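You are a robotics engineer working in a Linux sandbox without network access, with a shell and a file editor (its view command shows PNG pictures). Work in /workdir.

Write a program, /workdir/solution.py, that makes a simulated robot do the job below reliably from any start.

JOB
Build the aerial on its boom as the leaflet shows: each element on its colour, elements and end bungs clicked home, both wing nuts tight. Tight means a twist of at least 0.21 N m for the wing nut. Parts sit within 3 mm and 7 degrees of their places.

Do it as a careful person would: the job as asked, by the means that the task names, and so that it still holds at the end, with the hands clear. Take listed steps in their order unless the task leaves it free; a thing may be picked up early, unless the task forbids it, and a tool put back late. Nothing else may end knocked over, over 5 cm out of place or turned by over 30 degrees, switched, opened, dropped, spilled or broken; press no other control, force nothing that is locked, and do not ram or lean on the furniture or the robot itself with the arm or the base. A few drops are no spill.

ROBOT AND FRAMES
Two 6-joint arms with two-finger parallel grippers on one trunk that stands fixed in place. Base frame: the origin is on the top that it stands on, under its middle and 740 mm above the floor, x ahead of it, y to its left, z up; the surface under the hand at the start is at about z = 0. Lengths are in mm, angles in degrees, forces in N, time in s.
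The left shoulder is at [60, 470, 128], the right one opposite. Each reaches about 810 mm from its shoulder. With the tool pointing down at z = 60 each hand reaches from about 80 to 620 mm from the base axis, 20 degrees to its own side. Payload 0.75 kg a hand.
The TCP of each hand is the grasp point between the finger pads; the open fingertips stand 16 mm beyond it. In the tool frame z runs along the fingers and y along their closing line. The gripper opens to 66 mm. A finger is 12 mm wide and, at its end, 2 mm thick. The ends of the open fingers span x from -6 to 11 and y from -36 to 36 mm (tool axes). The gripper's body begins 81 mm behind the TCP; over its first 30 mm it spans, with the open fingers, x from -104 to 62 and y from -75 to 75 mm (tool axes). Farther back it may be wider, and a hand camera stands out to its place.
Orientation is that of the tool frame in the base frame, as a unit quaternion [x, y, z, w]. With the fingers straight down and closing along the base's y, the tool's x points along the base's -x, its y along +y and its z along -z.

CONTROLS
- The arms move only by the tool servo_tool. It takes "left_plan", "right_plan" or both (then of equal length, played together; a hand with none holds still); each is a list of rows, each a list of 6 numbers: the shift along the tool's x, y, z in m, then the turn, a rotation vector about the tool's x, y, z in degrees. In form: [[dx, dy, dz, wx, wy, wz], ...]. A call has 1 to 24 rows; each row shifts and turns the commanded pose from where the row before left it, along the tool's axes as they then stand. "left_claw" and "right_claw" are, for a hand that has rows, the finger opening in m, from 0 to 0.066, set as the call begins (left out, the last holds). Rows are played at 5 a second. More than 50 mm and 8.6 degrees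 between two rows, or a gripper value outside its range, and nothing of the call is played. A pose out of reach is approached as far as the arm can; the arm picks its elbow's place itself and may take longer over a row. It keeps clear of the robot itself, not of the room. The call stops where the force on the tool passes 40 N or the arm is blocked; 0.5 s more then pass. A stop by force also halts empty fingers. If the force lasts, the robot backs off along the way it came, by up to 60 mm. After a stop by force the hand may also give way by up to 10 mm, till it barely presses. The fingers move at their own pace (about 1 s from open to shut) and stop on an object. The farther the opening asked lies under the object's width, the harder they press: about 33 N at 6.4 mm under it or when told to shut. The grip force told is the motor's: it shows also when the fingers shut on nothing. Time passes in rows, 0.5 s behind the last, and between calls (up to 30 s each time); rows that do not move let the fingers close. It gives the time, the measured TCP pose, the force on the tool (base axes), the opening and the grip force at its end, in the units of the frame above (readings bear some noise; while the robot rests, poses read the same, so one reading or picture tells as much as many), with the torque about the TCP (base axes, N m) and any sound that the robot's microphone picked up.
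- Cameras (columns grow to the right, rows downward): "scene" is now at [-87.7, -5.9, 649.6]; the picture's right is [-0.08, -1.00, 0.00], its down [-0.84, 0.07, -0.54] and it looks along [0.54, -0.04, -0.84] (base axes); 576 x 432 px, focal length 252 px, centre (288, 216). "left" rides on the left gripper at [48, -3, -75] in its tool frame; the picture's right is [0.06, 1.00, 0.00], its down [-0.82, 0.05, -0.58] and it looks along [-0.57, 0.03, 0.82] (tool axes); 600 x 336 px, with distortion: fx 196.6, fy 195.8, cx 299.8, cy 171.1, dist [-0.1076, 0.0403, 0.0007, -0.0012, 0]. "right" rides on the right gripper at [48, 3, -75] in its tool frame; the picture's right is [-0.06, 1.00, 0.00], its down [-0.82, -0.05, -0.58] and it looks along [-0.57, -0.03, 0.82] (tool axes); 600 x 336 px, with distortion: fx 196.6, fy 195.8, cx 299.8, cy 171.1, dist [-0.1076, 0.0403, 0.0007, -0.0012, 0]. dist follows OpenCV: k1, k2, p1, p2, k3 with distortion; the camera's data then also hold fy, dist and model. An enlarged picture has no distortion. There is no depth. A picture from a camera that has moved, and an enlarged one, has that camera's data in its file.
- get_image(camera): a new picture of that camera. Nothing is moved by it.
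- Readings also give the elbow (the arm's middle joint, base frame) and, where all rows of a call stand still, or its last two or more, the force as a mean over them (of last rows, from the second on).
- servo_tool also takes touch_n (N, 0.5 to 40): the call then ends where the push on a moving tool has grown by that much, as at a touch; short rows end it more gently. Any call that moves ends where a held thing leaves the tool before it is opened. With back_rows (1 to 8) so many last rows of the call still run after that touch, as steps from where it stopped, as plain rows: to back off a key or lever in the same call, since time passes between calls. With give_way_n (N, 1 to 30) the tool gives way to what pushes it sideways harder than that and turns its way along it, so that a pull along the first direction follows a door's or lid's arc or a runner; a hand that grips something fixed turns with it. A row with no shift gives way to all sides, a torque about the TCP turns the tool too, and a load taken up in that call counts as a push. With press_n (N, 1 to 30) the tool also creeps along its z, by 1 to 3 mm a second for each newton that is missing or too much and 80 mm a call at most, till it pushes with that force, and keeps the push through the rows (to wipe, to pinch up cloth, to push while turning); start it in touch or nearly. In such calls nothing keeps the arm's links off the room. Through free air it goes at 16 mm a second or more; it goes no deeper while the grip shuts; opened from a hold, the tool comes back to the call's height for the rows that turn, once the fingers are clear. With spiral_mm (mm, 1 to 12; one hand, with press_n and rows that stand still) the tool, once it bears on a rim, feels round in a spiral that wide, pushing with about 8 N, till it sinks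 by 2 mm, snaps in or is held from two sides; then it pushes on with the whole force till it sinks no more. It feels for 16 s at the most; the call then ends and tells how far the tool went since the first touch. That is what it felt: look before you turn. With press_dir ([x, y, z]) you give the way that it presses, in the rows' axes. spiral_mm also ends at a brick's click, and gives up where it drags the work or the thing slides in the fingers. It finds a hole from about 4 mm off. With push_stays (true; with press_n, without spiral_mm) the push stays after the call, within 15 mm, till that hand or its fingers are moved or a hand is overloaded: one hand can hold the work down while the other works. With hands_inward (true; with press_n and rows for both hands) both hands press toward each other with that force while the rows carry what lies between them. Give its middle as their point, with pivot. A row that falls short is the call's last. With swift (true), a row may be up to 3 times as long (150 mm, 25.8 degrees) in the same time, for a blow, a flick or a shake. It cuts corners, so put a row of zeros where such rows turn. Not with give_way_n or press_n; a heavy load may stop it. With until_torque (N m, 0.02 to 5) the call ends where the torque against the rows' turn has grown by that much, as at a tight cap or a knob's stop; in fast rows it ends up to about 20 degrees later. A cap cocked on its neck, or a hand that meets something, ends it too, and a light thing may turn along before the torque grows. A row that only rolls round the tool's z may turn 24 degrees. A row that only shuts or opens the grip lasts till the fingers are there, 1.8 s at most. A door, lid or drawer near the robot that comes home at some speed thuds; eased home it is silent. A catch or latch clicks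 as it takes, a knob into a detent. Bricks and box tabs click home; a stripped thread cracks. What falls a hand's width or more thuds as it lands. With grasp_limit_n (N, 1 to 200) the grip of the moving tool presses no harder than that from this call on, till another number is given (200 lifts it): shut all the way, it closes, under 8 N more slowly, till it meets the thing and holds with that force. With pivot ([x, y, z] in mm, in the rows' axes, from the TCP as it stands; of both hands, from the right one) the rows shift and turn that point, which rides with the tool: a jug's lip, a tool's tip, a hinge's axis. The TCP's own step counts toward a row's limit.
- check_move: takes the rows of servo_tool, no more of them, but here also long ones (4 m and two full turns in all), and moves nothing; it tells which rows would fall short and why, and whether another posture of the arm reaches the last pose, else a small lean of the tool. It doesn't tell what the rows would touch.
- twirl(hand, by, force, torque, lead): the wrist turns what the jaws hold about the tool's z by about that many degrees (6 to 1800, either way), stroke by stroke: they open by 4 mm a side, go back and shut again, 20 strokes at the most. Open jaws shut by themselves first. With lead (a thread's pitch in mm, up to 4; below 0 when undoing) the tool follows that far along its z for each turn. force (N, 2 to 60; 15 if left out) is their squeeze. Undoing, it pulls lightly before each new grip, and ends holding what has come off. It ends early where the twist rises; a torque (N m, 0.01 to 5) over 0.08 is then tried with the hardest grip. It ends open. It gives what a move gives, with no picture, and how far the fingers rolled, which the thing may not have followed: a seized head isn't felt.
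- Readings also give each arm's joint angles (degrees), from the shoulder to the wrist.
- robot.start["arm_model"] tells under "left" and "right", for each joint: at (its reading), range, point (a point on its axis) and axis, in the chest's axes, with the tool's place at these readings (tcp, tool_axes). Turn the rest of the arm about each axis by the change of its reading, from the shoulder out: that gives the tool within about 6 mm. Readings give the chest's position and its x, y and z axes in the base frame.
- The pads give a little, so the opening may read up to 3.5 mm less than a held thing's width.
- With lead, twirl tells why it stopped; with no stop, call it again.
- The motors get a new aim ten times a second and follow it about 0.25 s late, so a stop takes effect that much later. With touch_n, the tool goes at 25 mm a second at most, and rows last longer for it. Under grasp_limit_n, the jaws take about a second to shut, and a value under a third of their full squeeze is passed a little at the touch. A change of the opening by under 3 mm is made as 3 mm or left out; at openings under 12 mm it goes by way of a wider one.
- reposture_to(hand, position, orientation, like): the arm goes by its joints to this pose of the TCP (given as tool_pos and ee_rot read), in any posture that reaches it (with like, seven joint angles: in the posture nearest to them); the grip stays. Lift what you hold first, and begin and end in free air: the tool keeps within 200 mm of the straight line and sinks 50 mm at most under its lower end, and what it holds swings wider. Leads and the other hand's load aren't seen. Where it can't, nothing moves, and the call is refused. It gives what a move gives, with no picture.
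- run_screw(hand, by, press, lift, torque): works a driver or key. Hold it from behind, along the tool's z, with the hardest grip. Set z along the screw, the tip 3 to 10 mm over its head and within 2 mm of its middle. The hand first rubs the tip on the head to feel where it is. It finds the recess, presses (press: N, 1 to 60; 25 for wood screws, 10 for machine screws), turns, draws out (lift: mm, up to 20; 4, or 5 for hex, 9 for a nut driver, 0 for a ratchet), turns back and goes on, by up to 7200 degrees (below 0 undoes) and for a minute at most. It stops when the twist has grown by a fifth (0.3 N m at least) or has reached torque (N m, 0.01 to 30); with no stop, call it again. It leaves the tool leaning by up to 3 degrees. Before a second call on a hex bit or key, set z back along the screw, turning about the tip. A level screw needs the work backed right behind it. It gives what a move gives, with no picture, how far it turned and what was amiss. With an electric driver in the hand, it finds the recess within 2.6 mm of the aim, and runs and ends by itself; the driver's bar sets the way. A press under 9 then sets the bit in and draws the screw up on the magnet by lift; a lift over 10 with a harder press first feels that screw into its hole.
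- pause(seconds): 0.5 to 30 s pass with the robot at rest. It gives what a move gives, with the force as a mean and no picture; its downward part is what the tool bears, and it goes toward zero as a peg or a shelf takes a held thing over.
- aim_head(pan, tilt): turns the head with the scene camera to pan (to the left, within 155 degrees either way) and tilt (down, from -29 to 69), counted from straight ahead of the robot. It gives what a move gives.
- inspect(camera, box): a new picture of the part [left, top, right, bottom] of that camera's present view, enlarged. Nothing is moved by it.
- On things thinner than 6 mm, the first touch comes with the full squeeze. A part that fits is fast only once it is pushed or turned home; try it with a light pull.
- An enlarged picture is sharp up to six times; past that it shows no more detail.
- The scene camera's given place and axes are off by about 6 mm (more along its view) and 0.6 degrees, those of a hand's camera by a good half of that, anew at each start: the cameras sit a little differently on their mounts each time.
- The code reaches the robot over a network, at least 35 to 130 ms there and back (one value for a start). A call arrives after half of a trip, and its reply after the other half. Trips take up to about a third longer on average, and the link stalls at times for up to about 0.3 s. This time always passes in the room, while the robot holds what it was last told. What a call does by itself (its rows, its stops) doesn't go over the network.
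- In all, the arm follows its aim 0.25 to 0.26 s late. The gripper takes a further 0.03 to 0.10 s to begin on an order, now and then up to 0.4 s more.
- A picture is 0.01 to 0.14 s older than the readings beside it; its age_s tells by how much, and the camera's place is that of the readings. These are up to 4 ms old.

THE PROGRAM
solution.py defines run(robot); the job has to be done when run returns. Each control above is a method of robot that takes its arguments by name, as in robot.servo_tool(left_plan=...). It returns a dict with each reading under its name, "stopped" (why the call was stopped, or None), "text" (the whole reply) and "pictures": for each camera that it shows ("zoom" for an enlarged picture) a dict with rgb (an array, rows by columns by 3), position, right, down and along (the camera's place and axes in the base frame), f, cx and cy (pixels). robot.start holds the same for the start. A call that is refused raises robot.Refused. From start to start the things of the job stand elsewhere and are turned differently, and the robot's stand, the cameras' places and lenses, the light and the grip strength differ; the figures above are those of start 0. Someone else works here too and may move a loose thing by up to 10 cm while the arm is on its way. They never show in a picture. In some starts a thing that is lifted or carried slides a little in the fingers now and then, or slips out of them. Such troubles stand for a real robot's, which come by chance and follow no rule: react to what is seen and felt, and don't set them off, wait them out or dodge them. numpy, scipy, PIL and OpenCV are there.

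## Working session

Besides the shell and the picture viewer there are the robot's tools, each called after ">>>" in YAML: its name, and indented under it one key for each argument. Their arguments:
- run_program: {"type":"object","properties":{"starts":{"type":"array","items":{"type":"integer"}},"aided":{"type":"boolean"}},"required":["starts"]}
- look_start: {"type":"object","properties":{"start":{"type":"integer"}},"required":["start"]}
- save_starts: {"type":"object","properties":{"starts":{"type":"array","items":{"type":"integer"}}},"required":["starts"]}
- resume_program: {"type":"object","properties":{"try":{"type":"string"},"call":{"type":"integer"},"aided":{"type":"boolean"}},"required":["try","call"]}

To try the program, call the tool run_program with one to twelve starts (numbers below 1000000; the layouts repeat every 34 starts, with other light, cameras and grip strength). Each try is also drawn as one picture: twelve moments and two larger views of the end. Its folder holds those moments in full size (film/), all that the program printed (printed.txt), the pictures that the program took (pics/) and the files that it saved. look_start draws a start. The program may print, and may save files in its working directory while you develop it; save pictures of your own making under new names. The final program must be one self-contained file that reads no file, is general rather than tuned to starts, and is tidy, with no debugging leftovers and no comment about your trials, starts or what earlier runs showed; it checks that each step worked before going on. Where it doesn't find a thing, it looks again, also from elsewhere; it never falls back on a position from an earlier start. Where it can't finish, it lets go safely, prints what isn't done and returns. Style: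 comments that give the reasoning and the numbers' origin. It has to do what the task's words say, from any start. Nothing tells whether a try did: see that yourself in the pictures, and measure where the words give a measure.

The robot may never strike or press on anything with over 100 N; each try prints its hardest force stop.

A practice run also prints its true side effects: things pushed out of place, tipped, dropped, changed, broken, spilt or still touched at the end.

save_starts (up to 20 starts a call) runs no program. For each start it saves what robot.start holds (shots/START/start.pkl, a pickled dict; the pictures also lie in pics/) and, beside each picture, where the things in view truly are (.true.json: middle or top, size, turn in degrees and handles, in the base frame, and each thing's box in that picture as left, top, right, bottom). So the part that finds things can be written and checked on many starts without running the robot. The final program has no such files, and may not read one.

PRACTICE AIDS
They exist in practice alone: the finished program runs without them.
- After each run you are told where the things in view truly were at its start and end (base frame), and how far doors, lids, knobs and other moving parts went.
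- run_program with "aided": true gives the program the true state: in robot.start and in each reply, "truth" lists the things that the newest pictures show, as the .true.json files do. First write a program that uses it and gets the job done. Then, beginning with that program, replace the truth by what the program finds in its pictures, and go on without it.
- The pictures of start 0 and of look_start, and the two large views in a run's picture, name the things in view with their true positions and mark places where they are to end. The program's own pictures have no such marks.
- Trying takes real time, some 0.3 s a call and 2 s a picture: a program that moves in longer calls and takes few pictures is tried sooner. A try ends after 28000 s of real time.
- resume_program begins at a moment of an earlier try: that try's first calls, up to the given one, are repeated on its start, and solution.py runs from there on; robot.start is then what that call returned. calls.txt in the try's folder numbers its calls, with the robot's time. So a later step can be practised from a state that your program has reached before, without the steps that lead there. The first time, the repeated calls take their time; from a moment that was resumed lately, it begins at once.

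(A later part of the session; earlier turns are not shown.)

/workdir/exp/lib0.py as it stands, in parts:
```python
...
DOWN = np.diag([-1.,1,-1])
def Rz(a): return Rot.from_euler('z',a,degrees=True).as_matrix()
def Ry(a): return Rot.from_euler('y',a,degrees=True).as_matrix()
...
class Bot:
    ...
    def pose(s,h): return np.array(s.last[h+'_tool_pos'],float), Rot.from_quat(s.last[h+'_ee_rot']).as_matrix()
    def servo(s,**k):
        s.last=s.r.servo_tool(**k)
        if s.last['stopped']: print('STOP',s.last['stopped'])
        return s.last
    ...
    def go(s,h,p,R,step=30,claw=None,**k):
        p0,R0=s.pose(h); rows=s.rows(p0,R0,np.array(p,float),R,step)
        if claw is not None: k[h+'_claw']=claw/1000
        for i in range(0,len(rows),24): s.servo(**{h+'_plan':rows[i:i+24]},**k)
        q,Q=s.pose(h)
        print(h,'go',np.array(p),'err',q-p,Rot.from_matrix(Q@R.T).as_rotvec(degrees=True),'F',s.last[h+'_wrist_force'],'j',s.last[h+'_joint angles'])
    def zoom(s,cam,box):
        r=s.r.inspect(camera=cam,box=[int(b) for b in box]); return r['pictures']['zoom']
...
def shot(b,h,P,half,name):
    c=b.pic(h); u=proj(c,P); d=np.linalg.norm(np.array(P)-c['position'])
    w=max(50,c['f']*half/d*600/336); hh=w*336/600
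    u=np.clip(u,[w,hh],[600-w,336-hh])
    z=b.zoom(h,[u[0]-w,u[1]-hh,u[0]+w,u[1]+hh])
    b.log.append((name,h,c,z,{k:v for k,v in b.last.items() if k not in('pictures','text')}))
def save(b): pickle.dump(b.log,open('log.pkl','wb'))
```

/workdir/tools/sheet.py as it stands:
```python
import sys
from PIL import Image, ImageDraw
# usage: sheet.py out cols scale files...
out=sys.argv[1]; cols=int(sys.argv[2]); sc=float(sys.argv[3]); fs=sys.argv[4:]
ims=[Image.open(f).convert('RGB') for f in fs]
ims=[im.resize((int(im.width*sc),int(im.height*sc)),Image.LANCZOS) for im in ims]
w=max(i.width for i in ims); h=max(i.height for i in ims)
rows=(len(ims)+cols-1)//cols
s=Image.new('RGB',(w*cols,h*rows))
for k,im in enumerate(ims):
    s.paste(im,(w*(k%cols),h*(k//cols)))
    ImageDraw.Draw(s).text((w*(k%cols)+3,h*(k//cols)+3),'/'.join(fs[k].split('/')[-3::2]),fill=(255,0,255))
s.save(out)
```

View /workdir/pics/a.png

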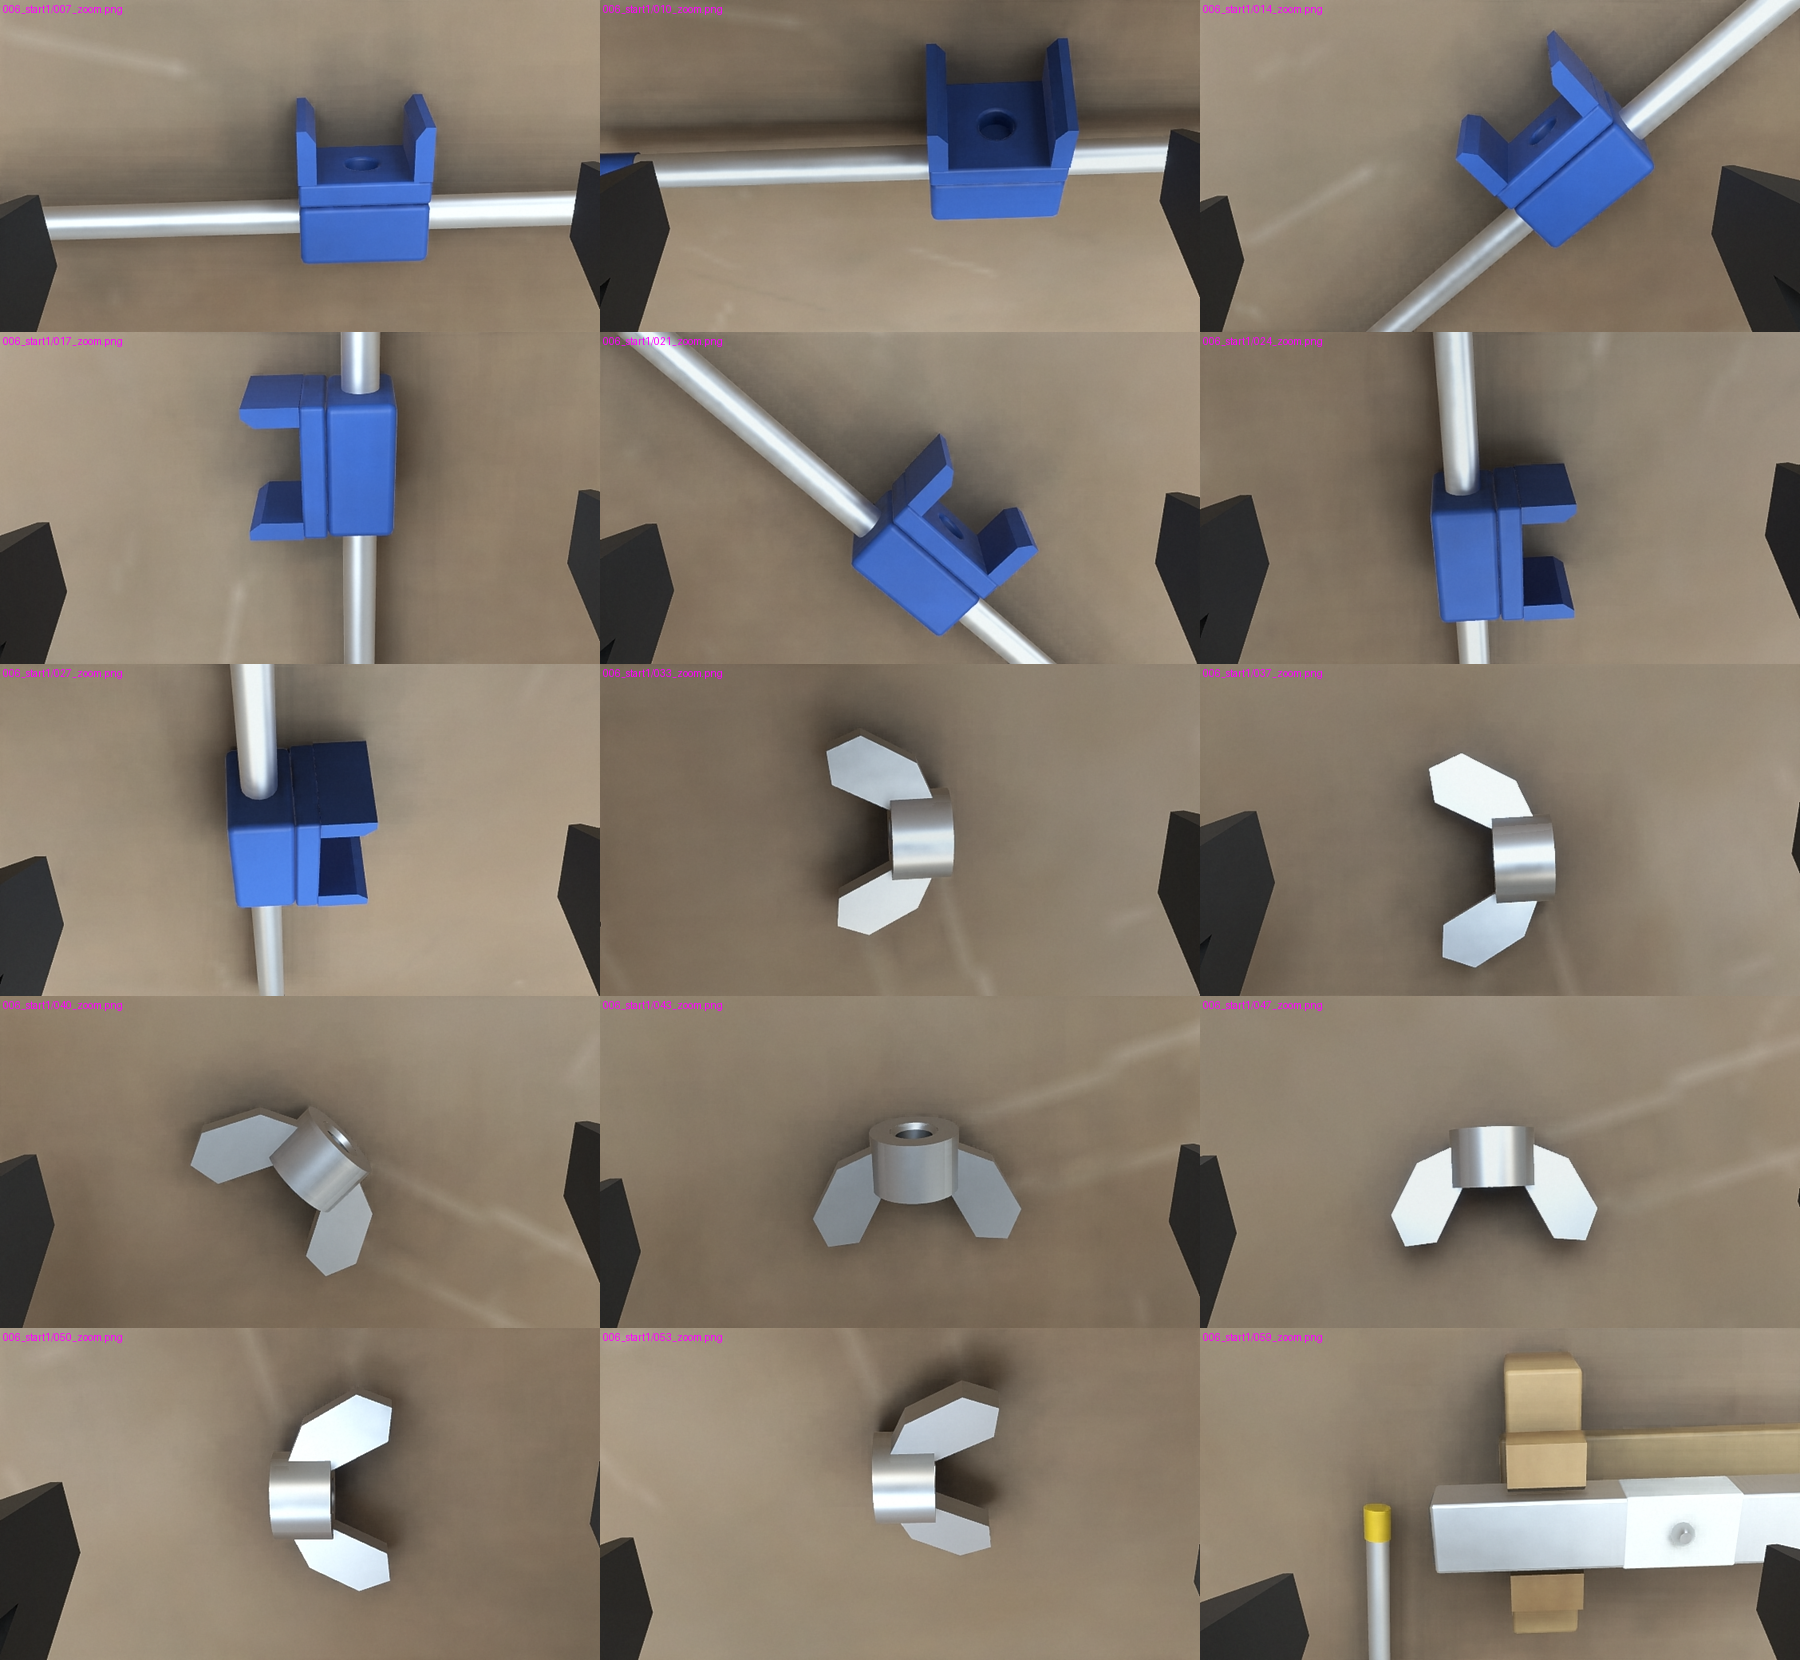

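View /workdir/pics/b.png

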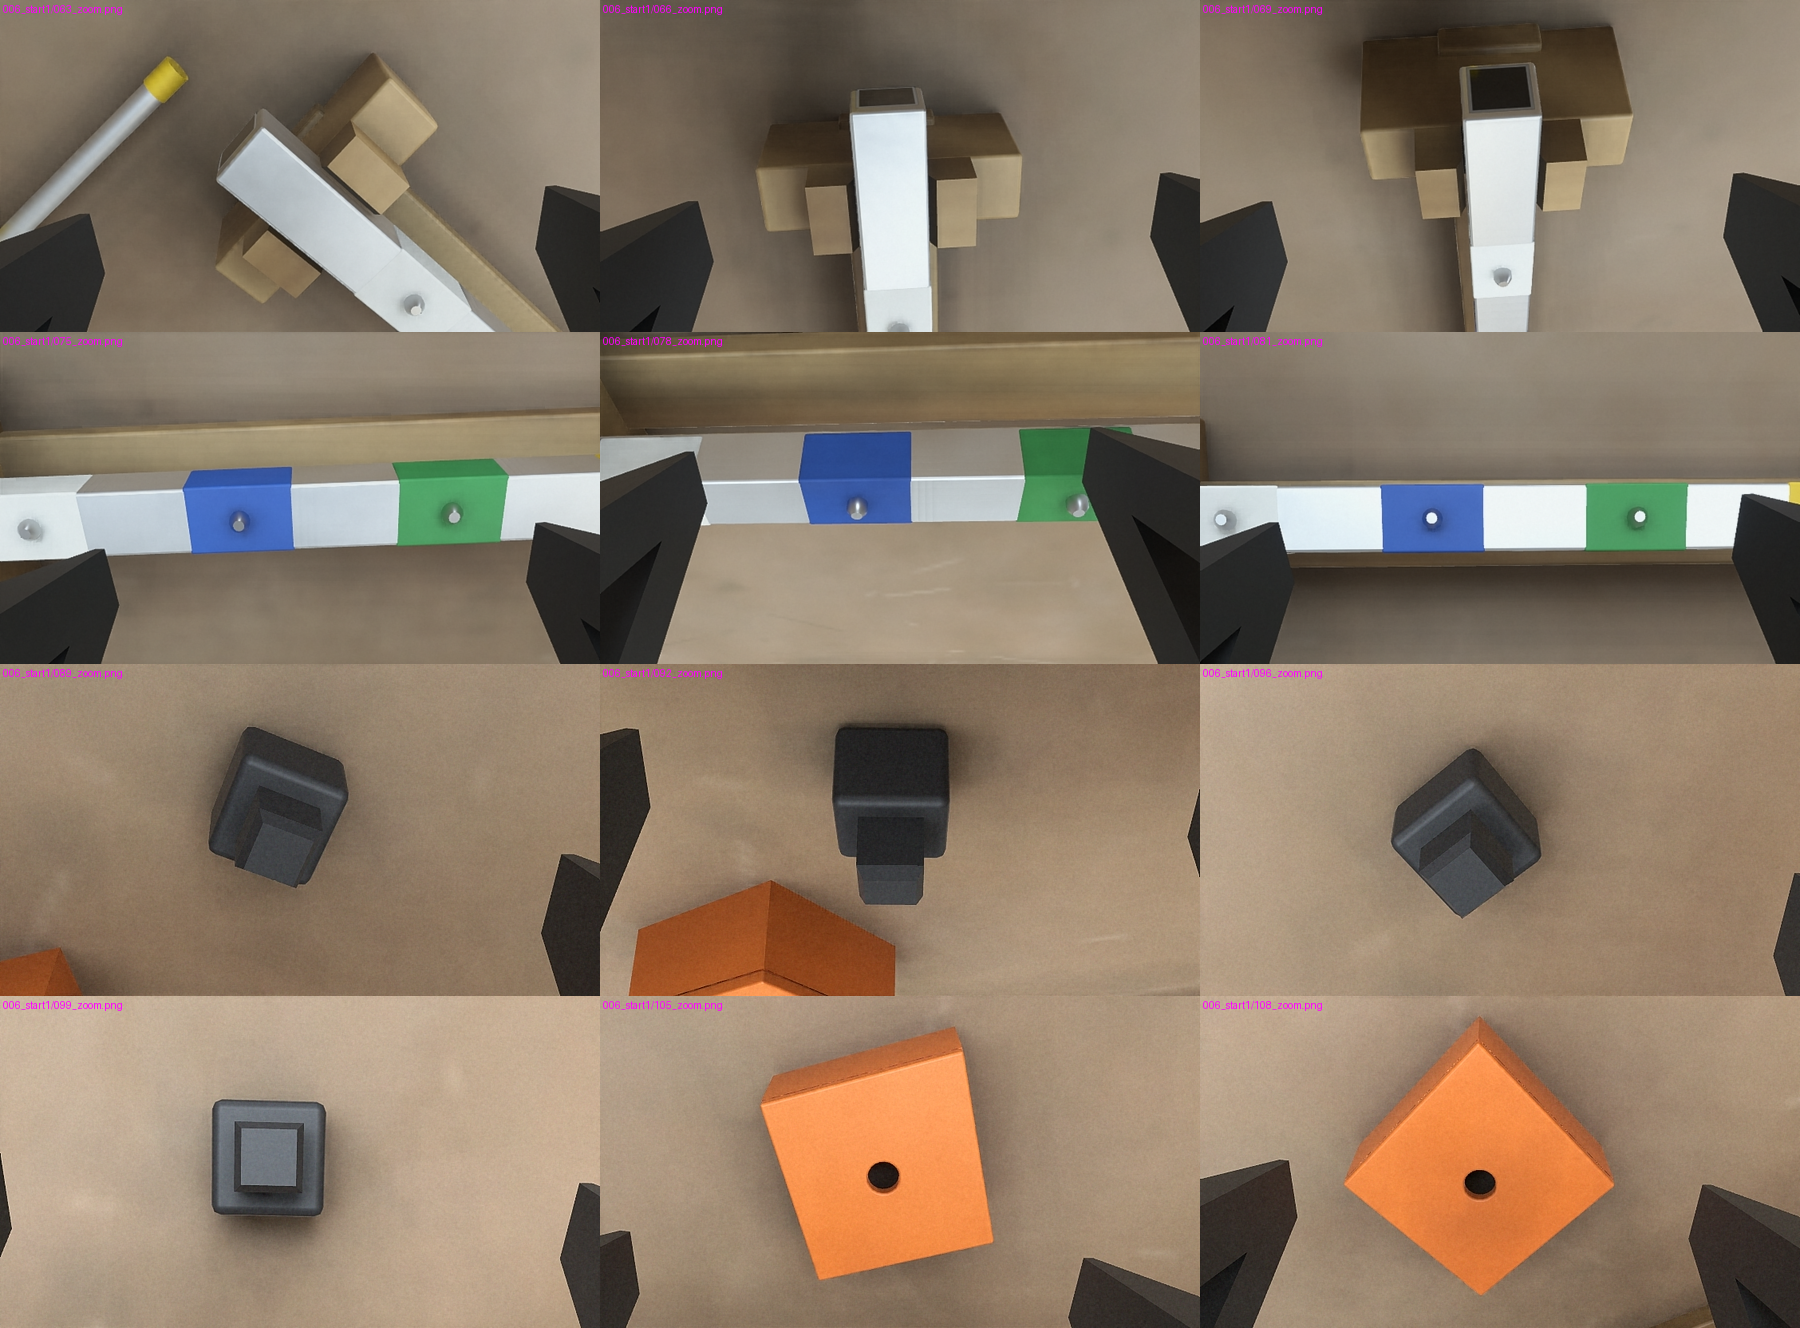

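View /workdir/pics/c.png

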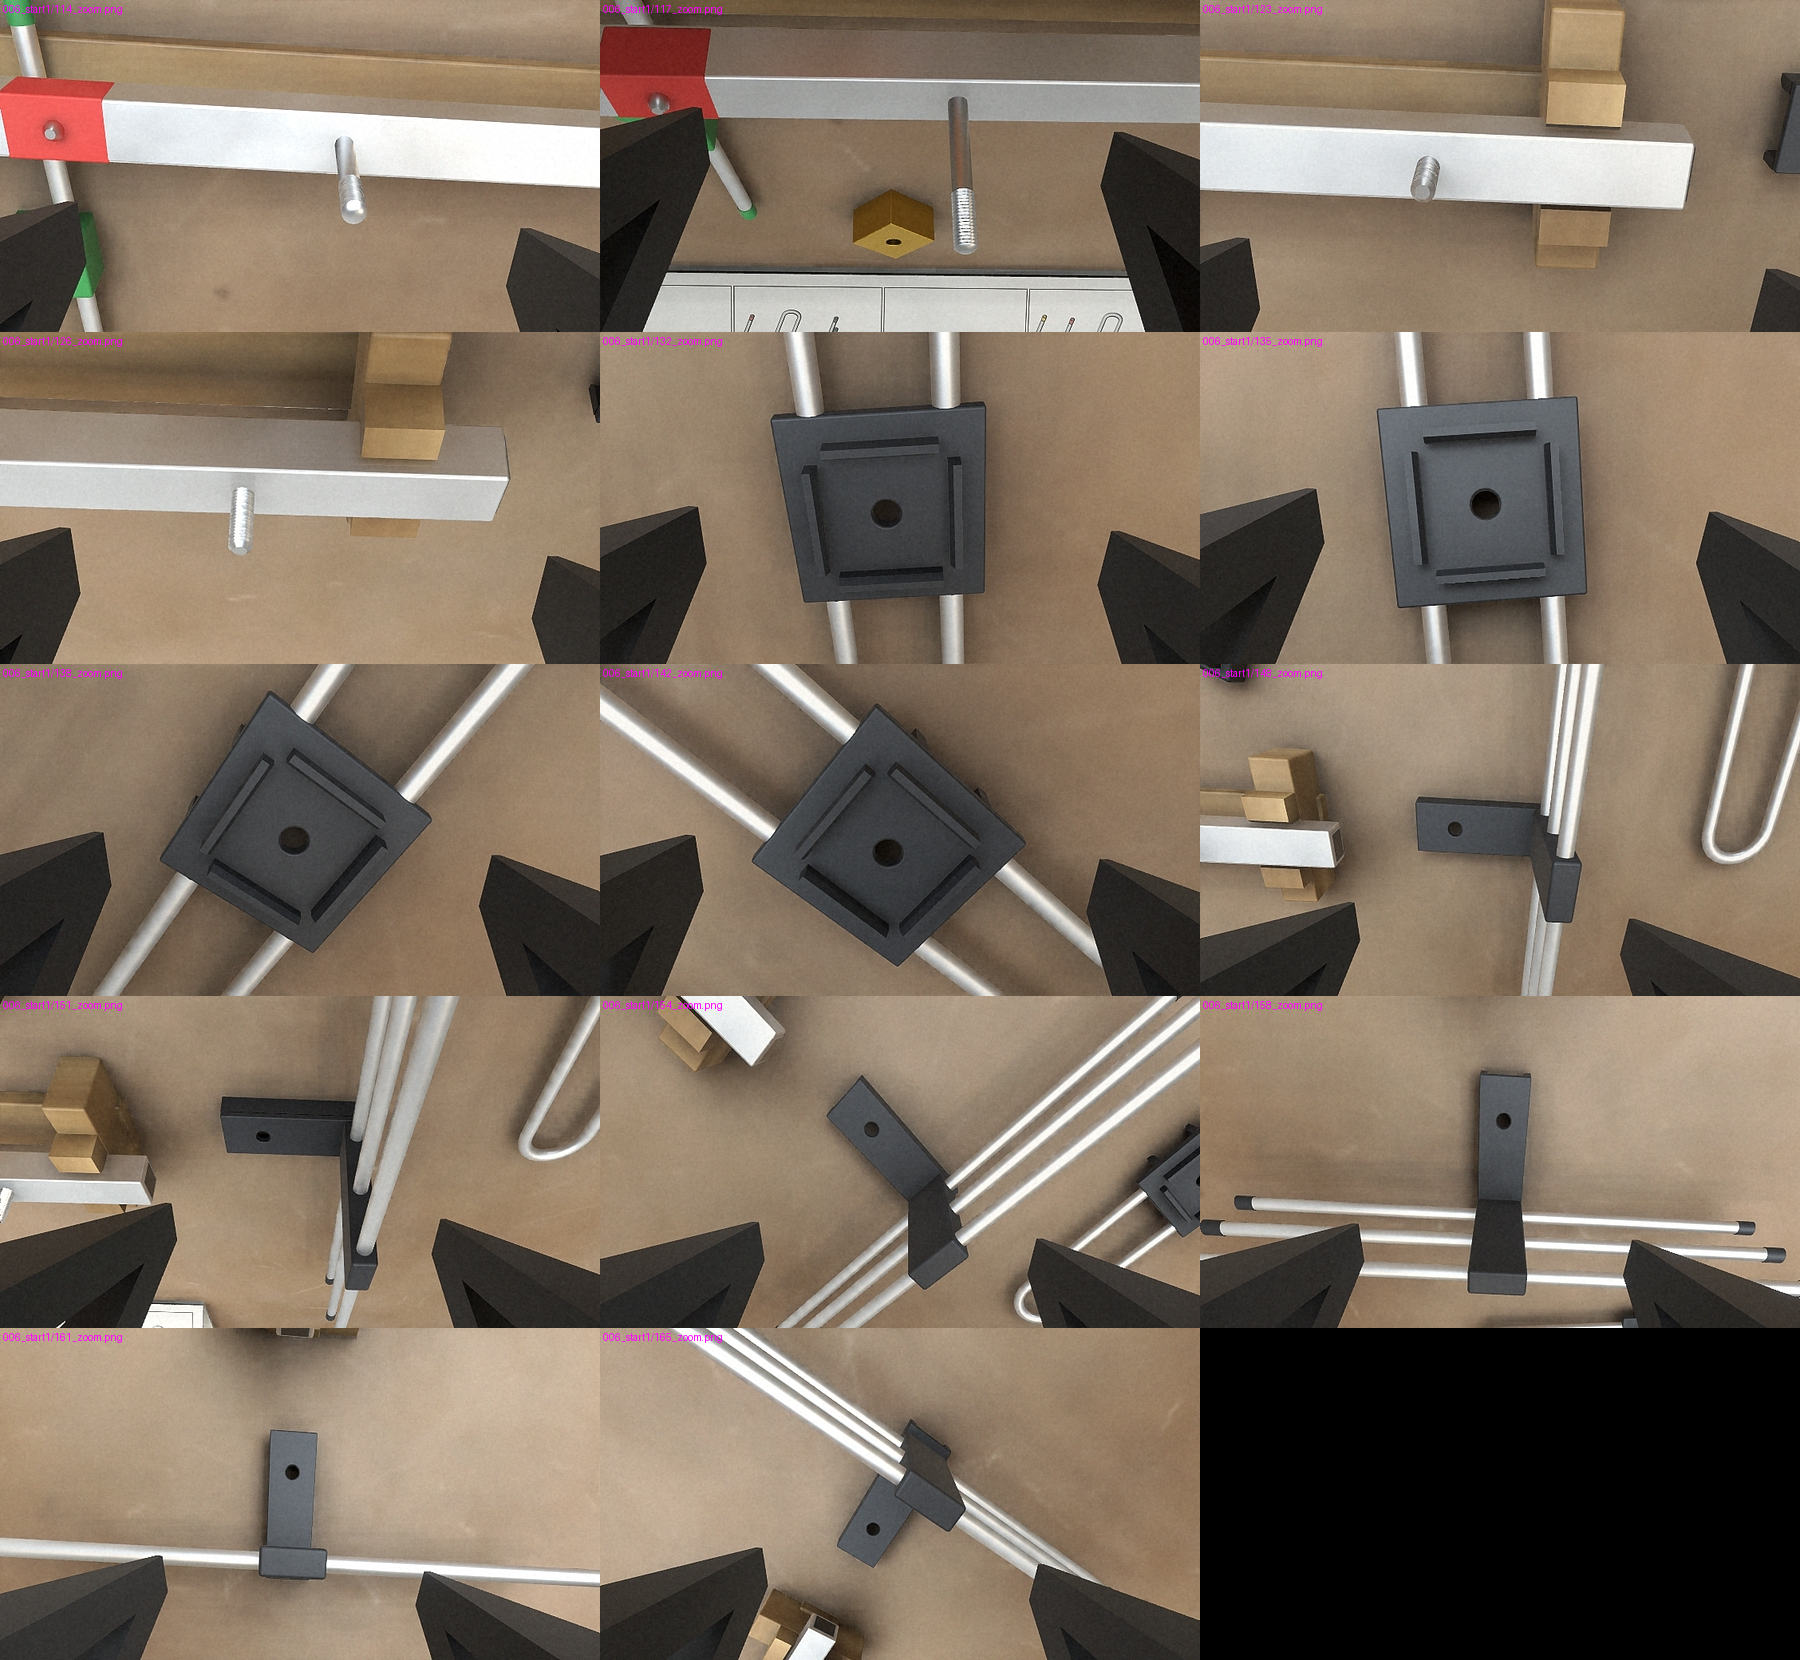

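```bash
cd /workdir
cat > exp/kin.py <<'EOF'
SH={'left':np.array([60,470,128.1]),'right':np.array([60,-470,128.1])}
def fk(h,q):
    R1=Rz(q[0]); R2=R1@Ry(q[1]); e=SH[h]+R2@[60,0,300.]
    R3=R2@Ry(q[2]); w=e+R3@[0,0,300.]
    R=R3@Rz(q[3])@Ry(q[4])@Rz(q[5])
    return w+R@[0,0,199.7],R
def ik(h,p,R):
    w=np.array(p)-R[:,2]*199.7-SH[h]
    q1=np.degrees(np.arctan2(w[1],w[0])); r=np.hypot(w[0],w[1]); d=np.hypot(r,w[2]); a=np.hypot(60,300)
    c=(d*d-a*a-300**2)/(2*a*300)
    if abs(c)>1: return None
    el=np.arccos(c); up=np.arctan2(r,w[2])-np.arctan2(300*np.sin(el),a+300*np.cos(el))
    off=np.degrees(np.arctan2(60,300)); q2=np.degrees(up)-off; q3=np.degrees(el)+off
    M=(Rz(q1)@Ry(q2+q3)).T@R
    return np.array([q1,q2,q3,*Rot.from_matrix(M).as_euler('ZYZ',degrees=True)])
EOF
cat > exp/e3.py <<'EOF'
def run(robot):
    b=Bot(robot); rng=np.random.default_rng(0); L=[]
    for h in ('right','left'):
      s=1 if h=='left' else -1
      p,R=b.pose(h); print(ik(h,p,R), b.last[h+'_joint angles'])
      cmd=[p,R]
      def to(ps,tag,step=30):
        rows=[]
        for p,R in ps:
            rr=b.rows(cmd[0],cmd[1],p,R,step); rows+=rr; cmd[0],cmd[1]=p,R
        for i in range(0,len(rows),24): b.servo(**{h+'_plan':rows[i:i+24]})
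        L.append((h,tag,cmd[0],cmd[1],*b.pose(h),b.last[h+'_wrist_force'],b.last[h+'_torque'],b.last[h+'_joint angles']))
      for P,R in (([378,s*100,150],DOWN),([250,s*400,120],Rz(40)@DOWN),([300,s*150,140],Rz(s*20)@DOWN@Ry(40))):
        q0=ik(h,P,R); to([fk(h,q0)],'base')
        for k in range(14):
            dq=rng.choice([-1,1],6)*rng.uniform(1.0,2.0,6)
            to([fk(h,q0+dq)],'big'); to([fk(h,q0)],'back')
            if k%4==0: to([fk(h,q0)]*4,'wait')
        for k in range(6):
            dq=rng.choice([-1,1],6)*rng.uniform(1.0,2.0,6)
            to([fk(h,q0+dq)],'big')
            to([fk(h,q0+(-1)**i*a*np.ones(6)) for i,a in enumerate(np.linspace(1.2,0,12))],'dither')
      to([(np.array([200,s*300,300.]),DOWN)],'park')
    pickle.dump(L,open('fric.pkl','wb'))
    b.go('right',[280,-60,150],Rz(0)@DOWN)
    for w in (66,50,35,20,8):
        b.servo(right_plan=[[0]*6]*6,right_claw=w/1000)
        for box in ([0,0,600,336],[200,100,400,212],[130,100,330,212],[270,100,470,212]):
            b.log.append(('finger','right',None,b.zoom('right',box),{k:v for k,v in b.last.items() if k not in('pictures','text')}))
    b.servo(right_plan=[[0]*6]*6,right_claw=0.03)
    b.go('left',[280,200,200],Rz(90)@DOWN)
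    b.go('left',[280,90,130],Rz(90)@DOWN@Ry(55))
    for yaw in (0,45,90):
        b.go('right',[280,-60,150],Rz(yaw)@DOWN)
        shot(b,'left',b.pose('right')[0]+[0,0,10],45,'other')
    save(b)
EOF
cat exp/lib0.py exp/kin.py exp/e3.py > solution.py
python3 - <<'EOF'
exec(open('/workdir/exp/lib0.py').read()); exec(open('/workdir/exp/kin.py').read())
print(ik('left',[336.1, 113.3, 242.1],Rot.from_quat([0.001, 1.0, 0.005, -0.003]).as_matrix()))
print(ik('right',[269.8, -107.0, 286.1],Rot.from_quat([-0.002, 1.0, -0.005, -0.003]).as_matrix()))
R=Rz(90)@DOWN@Ry(55); print(R, ik('left',[280,90,130],R))
R=Rz(90)@DOWN@Ry(-55); print(R, ik('left',[280,90,130],R))
for s,h in((1,'left'),(-1,'right')):print(ik(h,[300,s*150,140],Rz(s*20)@DOWN@Ry(40)))
EOF
```

```text
[-52.29  19.75  60.34   0.08 100.57 -52.16]
[ 59.97  14.47  59.62   0.01 106.57  59.74]
[[-0.   -1.   -0.  ]
 [-0.57  0.   -0.82]
 [ 0.82  0.   -0.57]] [-44.53   1.86 125.36 -79.4   36.45 -72.85]
[[-0.   -1.    0.  ]
 [-0.57  0.    0.82]
 [-0.82  0.   -0.57]] [ -67.97   58.19   30.04   29.2   140.96 -143.46]
[-37.44  22.04  85.55 -32.98  95.64 -53.83]
[37.44 22.04 85.55 32.98 95.64 53.83]
```

```bash
cd /workdir; sed -i 's/\[60,0,300\.\]/[59.55,0,300.]/; s/np.hypot(60,300)/np.hypot(59.55,300)/; s/np.arctan2(60,300)/np.arctan2(59.55,300)/' exp/kin.py
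python3 - <<'EOF'
s=open('/workdir/exp/e3.py').read()
s=s.replace("b.go('left',[280,200,200],Rz(90)@DOWN)","b.go('left',[280,200,200],Rz(-90)@DOWN)").replace("b.go('left',[280,90,130],Rz(90)@DOWN@Ry(55))","b.go('left',[280,100,150],Rz(-90)@DOWN@Ry(-40))")
open('/workdir/exp/e3.py','w').write(s)
EOF
cat exp/lib0.py exp/kin.py exp/e3.py > solution.py
```

```text
(no output)
```

>>> run_program:
  starts: [0]
  aided: true

```text
start 0: the program ran to its end; ended at 376 s after 310 calls; force stops 0; side effects: none; picture: runs/007_start0/film.png
truly, at the start (base frame, mm): 
truly, at the end (base frame, mm): 
[ 59.97  14.57  59.5    0.01 106.59  59.74] [60.0, 14.6, 0.0, 59.5, 0.1, 106.7, 59.8]
[-52.33  19.73  60.45   0.17 100.42 -52.18] [52.3, 19.8, 0.0, 60.4, -0.1, 100.5, 52.2]
right go [280 -60 150] err [ 0.2 -4.3 -1.1] [-0.34  0.23  0.  ] F [-1.7, -4.9, 0.1] j [61.5, 21.6, 0.0, 75.4, 0.0, 83.5, 61.5]
left go [280 200 200] err [-2.6  3.6  2.1] [ 0.08 -0.4  -0.08] F [-1.7, 2.4, -1.5] j [51.0, -2.9, 0.0, 98.4, -0.4, 84.3, -39.0]
left go [280 100 150] err [ 2.  -4.2  5.1] [ 0.05 -0.69 -0.7 ] F [0.1, -0.8, 2.0] j [47.9, -0.6, 0.0, 114.3, 40.1, 41.9, -67.8]
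right go [280 -60 150] err [ 0.6 -0.7 -0.5] [-0.34  0.    0.11] F [-0.4, -0.9, 0.2] j [61.7, 22.0, 0.0, 74.6, -0.1, 83.6, 61.6]
right go [280 -60 150] err [-0.1  1.3 -0.7] [ 0.19 -0.17 -0.84] F [-0.3, 0.8, -0.1] j [61.9, 22.0, 0.0, 74.6, 0.0, 83.2, 17.6]
right go [280 -60 150] err [-0.2  0.8 -1. ] [0.   0.   0.16] F [0.7, 1.8, 0.5] j [61.9, 22.1, 0.0, 74.6, -0.1, 83.4, -28.3]
```

```bash
cd /workdir; python3 - <<'EOF'
exec(open('/workdir/exp/lib0.py').read()); exec(open('/workdir/exp/kin.py').read())
L=pickle.load(open('runs/007_start0/fric.pkl','rb'))
prev=None; blk=[]
for i,(h,tag,pc,Rc,p,R,F,Tq,J) in enumerate(L):
    qc=ik(h,pc,Rc); q=ik(h,p,R)
    if i<46 or 90<i<110: print(h,tag.ljust(6),'dcmd',(qc-prev) if prev is not None else '', 'err',q-qc,'pos',p-pc)
    prev=qc
EOF
P=runs/007_start0/pics; Z=($(ls $P/*zoom.png)); python3 tools/sheet.py pics/a.png 3 1 ${Z[0]} ${Z[2]} ${Z[3]} ${Z[12]} ${Z[13]} ${Z[17]} ${Z[@]:20:3}
```

```text
right base   dcmd  err [ 0.12 -0.36 -0.55  0.14  0.58 -0.  ] pos [-1.2  0.9  6. ]
right big    dcmd [ 1.02  1.81  1.91 -1.61 -1.73 -1.54] err [-0.13 -0.65 -0.48  0.39  0.36  0.37] pos [0.26 0.68 8.  ]
right back   dcmd [-1.02 -1.81 -1.91  1.61  1.73  1.54] err [ 0.07  1.12  0.79  0.12 -0.29 -0.29] pos [ -1.9  -0.7 -13.6]
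right wait   dcmd [0. 0. 0. 0. 0. 0.] err [ 0.01  1.15  0.63  0.19 -0.24 -0.35] pos [ -1.4  -0.5 -13. ]
right big    dcmd [ 1.86  1.03 -1.73  1.18  1.86 -1.54] err [-0.27  0.02  0.76  0.08 -0.42  0.2 ] pos [ 0.66 -2.34 -4.08]
right back   dcmd [-1.86 -1.03  1.73 -1.18 -1.86  1.54] err [ 0.16  1.1  -0.42  0.32  0.35 -0.2 ] pos [-1.4  2.2 -7.2]
right big    dcmd [-1.12 -1.67 -1.65 -1.62 -1.38 -2.  ] err [-0.04  1.59  0.59  0.62  0.38 -0.02] pos [ -2.96  -0.62 -17.1 ]
right back   dcmd [1.12 1.67 1.65 1.62 1.38 2.  ] err [-0.1  -0.18 -0.04 -0.05 -0.42 -0.1 ] pos [1.8 0.5 1.8]
right big    dcmd [ 1.69  1.39 -1.14  1.72  1.53  1.31] err [-0.23 -0.67  0.45 -0.02 -0.02  0.06] pos [ 0.41 -2.69  3.38]
right back   dcmd [-1.69 -1.39  1.14 -1.72 -1.53 -1.31] err [ 0.07  0.76 -0.34  0.62  0.26 -0.08] pos [-1.7  2.3 -4.7]
right big    dcmd [-1.36 -1.57  1.32  1.59 -1.34  1.39] err [ 0.12  1.59 -0.32  0.1   0.11 -0.25] pos [ -0.06   2.02 -11.84]
right back   dcmd [ 1.36  1.57 -1.32 -1.59  1.34 -1.39] err [-0.37  0.01  0.34  0.6   0.02  0.05] pos [-0.1 -1.7 -1.8]
right wait   dcmd [0. 0. 0. 0. 0. 0.] err [-0.37  0.03  0.15  0.6   0.19 -0.06] pos [ 0.  -1.6 -1. ]
right big    dcmd [-1.08  1.83 -1.79 -1.24  1.88  1.06] err [-0.01 -1.01  1.19  0.61 -0.69 -0.52] pos [-3.16 -0.51  2.33]
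right back   dcmd [ 1.08 -1.83  1.79  1.24 -1.88 -1.06] err [-0.33  1.06 -0.08  0.16  0.07 -0.  ] pos [ 2.  -1.2 -8.6]
right big    dcmd [ 1.8  -1.23  1.05 -1.4   1.2  -1.09] err [-0.31  1.19  0.27  0.4  -0.77  0.13] pos [  2.21   0.86 -11.42]
right back   dcmd [-1.8   1.23 -1.05  1.4  -1.2   1.09] err [ 0.04 -0.09  0.89  0.16  0.25 -0.43] pos [-3.5 -2.7 -3.8]
right big    dcmd [ 1.2   1.94  1.37 -1.11  1.63  1.93] err [-0.25 -0.82 -0.2   0.17 -0.23 -0.11] pos [2.17 0.26 7.79]
right back   dcmd [-1.2  -1.94 -1.37  1.11 -1.63 -1.93] err [-0.    1.13  0.93  0.1   0.29  0.11] pos [ -3.1  -3.1 -14.3]
right big    dcmd [-1.43 -1.62 -2.    1.95 -1.46 -1.76] err [ 0.08  1.49  0.64 -0.21  0.51  0.42] pos [ -2.03  -2.27 -16.55]
right back   dcmd [ 1.43  1.62  2.   -1.95  1.46  1.76] err [-0.53 -0.25 -0.06  0.53 -0.29 -0.45] pos [ 2.8 -0.9  2.5]
right wait   dcmd [0. 0. 0. 0. 0. 0.] err [-0.42 -0.2  -0.13  0.3  -0.02 -0.44] pos [ 2.2 -1.3  2.4]
right big    dcmd [-1.41 -1.73 -1.71  1.93 -1.11  1.73] err [ 0.04  1.38  0.83 -0.05  0.33 -0.24] pos [ -2.27  -2.3  -16.57]
right back   dcmd [ 1.41  1.73  1.71 -1.93  1.11 -1.73] err [-0.42 -0.29 -0.61  0.67 -0.04 -0.12] pos [2.5 0.9 5.7]
right big    dcmd [ 1.86  1.98  1.96  1.15  1.97 -1.89] err [-0.28 -0.81 -0.21  0.01 -0.26  0.17] pos [ 2.93 -0.05  7.68]
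right back   dcmd [-1.86 -1.98 -1.96 -1.15 -1.97  1.89] err [ 0.09  1.56  0.42  0.27  0.51 -0.16] pos [ -3.3  -1.2 -15.4]
right big    dcmd [-1.8   1.92 -1.27 -1.54 -1.44 -1.93] err [ 0.04 -0.35  0.3   0.38  0.4   0.03] pos [-2.99 -0.84  1.41]
right back   dcmd [ 1.8  -1.92  1.27  1.54  1.44  1.93] err [-0.39  1.33  0.06  0.22 -0.59 -0.64] pos [  3.4   0.  -11.7]
right big    dcmd [ 1.03 -1.72  1.02  1.76 -1.51  1.93] err [-0.24  1.47 -0.2  -0.13  0.06 -0.35] pos [  2.69  -0.63 -11.47]
right back   dcmd [-1.03  1.72 -1.02 -1.76  1.51 -1.93] err [ 0.02 -0.24  0.74  0.32 -0.52 -0.  ] pos [-1.7  0.  -1.8]
right wait   dcmd [0. 0. 0. 0. 0. 0.] err [-0.04 -0.24  0.71  0.32 -0.5  -0.06] pos [-1.3 -0.3 -1.7]
right big    dcmd [-1.34 -1.43 -1.97  1.56  1.26 -1.24] err [ 0.01  1.25  0.78 -0.04 -0.22  0.3 ] pos [ -0.79  -0.96 -14.81]
right back   dcmd [ 1.34  1.43  1.97 -1.56 -1.26  1.24] err [-0.41 -0.24 -0.41  0.54  0.21 -0.55] pos [ 1.7 -0.5  4.2]
right big    dcmd [-1.29  1.59 -1.55 -1.81 -1.56 -1.29] err [-0.14 -0.43  0.21  0.61  0.51 -0.28] pos [-2.48 -1.42  2.51]
right dither dcmd [ 1.29 -1.59  1.55  1.81  1.56  1.29] err [-0.16  0.74  0.2   0.22 -0.14 -0.29] pos [ 0.4 -0.4 -7.3]
right big    dcmd [-1.96 -1.37 -1.55  1.59  1.85  1.15] err [-0.07  1.37  0.94  0.24 -0.54 -0.51] pos [ -0.68  -0.39 -16.53]
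right dither dcmd [ 1.96  1.37  1.55 -1.59 -1.85 -1.15] err [-0.16  0.17 -0.03  0.36  0.32 -0.19] pos [-0.5 -0.8 -1.3]
right big    dcmd [ 1.82 -1.42 -1.83  1.01  1.37 -1.08] err [-0.15  1.45  0.87 -0.04 -0.53  0.3 ] pos [  0.84  -1.23 -17.  ]
right dither dcmd [-1.82  1.42  1.83 -1.01 -1.37  1.08] err [-0.05  0.16  0.25  0.26 -0.19 -0.07] pos [-0.5  0.1 -2.7]
right big    dcmd [-1.94  1.13  1.86 -1.06  1.38  1.43] err [ 0.18 -0.62 -0.39  0.2  -0.47 -0.27] pos [0.5  3.78 6.94]
right dither dcmd [ 1.94 -1.13 -1.86  1.06 -1.38 -1.43] err [-0.1   0.53  0.27  0.31  0.07 -0.24] pos [-0.9 -0.7 -5.9]
right big    dcmd [-1.31 -1.27 -1.86  1.88  1.51  1.34] err [ 0.15  1.29  1.16 -0.09 -0.8  -0.19] pos [ -1.18   0.13 -17.1 ]
right dither dcmd [ 1.31  1.27  1.86 -1.88 -1.51 -1.34] err [-0.14  0.09  0.29  0.19 -0.07 -0.04] pos [-0.1 -1.  -2.3]
right big    dcmd [ 1.88  1.81  1.67 -1.96 -1.93 -1.75] err [-0.3  -0.71 -0.27  0.46  0.11  0.04] pos [ 1.17 -0.09  7.43]
right dither dcmd [-1.88 -1.81 -1.67  1.96  1.93  1.75] err [-0.09  0.63  0.16  0.38 -0.01 -0.23] pos [-0.7  0.1 -6.2]
right base   dcmd [-29.1  -53.01  69.58   0.   -16.58 -69.1 ] err [-0.04  0.26 -0.18  0.73 -0.31 -0.18] pos [1.1 2.8 0. ]
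right big    dcmd [ 1.26  1.07 -1.02  1.58  1.19 -1.98] err [ 0.   -0.51  0.18 -0.3  -0.16  0.1 ] pos [ 0.09 -0.95  1.99]
right back   dcmd [-1.26 -1.07  1.02 -1.58 -1.19  1.98] err [ 0.34  0.68 -0.84  0.31  0.42 -0.38] pos [-0.4  3.6 -0.3]
right wait   dcmd [0. 0. 0. 0. 0. 0.] err [ 0.33  0.58 -0.69  0.25  0.27 -0.32] pos [-0.4  3.3 -0.5]
right big    dcmd [ 1.23 -1.75  1.64 -1.73 -1.08 -1.35] err [-0.06  1.58 -0.81  0.32  0.27  0.3 ] pos [ 2.19  2.39 -6.57]
right back   dcmd [-1.23  1.75 -1.64  1.73  1.08  1.35] err [ 0.3  -0.17  0.25 -0.08 -0.11 -0.64] pos [-2.2  0.6 -0.1]
right big    dcmd [ 1.19  1.95  1.16 -1.85  1.82 -1.39] err [-0.09 -0.49 -0.78  0.28 -0.13 -0.08] pos [3.13 2.8  6.14]
right back   dcmd [-1.19 -1.95 -1.16  1.85 -1.82  1.39] err [ 0.19  1.47  0.32 -0.13  0.34 -0.57] pos [ -2.7  -1.  -10.8]
right big    dcmd [-1.84 -1.76  1.69  1.91 -1.82  1.18] err [ 0.24  1.6  -0.72 -0.    0.41 -0.53] pos [ 0.44  2.19 -7.51]
right back   dcmd [ 1.84  1.76 -1.69 -1.91  1.82 -1.18] err [-0.17 -0.29  0.46  0.43 -0.38  0.23] pos [-0.3 -0.   0.5]
right big    dcmd [ 1.4   1.2   1.94 -1.09  1.   -1.32] err [-0.11 -0.39 -0.72  0.26 -0.23 -0.12] pos [3.25 2.75 5.18]
right back   dcmd [-1.4  -1.2  -1.94  1.09 -1.    1.32] err [ 0.23  0.85  0.47 -0.04  0.19 -0.21] pos [-3.2 -0.7 -7.3]
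right wait   dcmd [0. 0. 0. 0. 0. 0.] err [ 0.17  0.87  0.31  0.02  0.26 -0.21] pos [-2.6 -0.5 -6.6]
right big    dcmd [ 1.17  1.59  1.96 -1.72 -1.98  1.57] err [-0.14 -0.49 -0.71  0.27  0.55 -0.42] pos [1.66 1.06 7.08]
right back   dcmd [-1.17 -1.59 -1.96  1.72  1.98 -1.57] err [ 0.25  1.32  0.4  -0.11 -0.33  0.15] pos [ -1.7   0.5 -11. ]
right big    dcmd [ 1.89  1.63 -1.36  1.53 -1.23  1.78] err [-0.02 -0.39  0.19 -0.26  0.47  0.08] pos [-1.32 -2.31  2.13]
right back   dcmd [-1.89 -1.63  1.36 -1.53  1.23 -1.78] err [ 0.26  1.32 -0.97  0.41  0.11  0.14] pos [ 1.2  4.6 -4.4]
right big    dcmd [-1.67 -1.76 -1.11  1.62  1.41  1.61] err [ 0.26  1.72  0.01 -0.12 -0.02 -0.34] pos [ -0.62   1.29 -11.92]
right back   dcmd [ 1.67  1.76  1.11 -1.62 -1.41 -1.61] err [-0.05 -0.13 -0.84  0.12  0.49  0.1 ] pos [1.7 1.2 4.9]
right big    dcmd [ 1.52  1.46 -1.29  1.23  1.7   1.7 ] err [-0.13 -0.52  0.32 -0.19 -0.12 -0.47] pos [ 0.18 -1.66  1.78]
```

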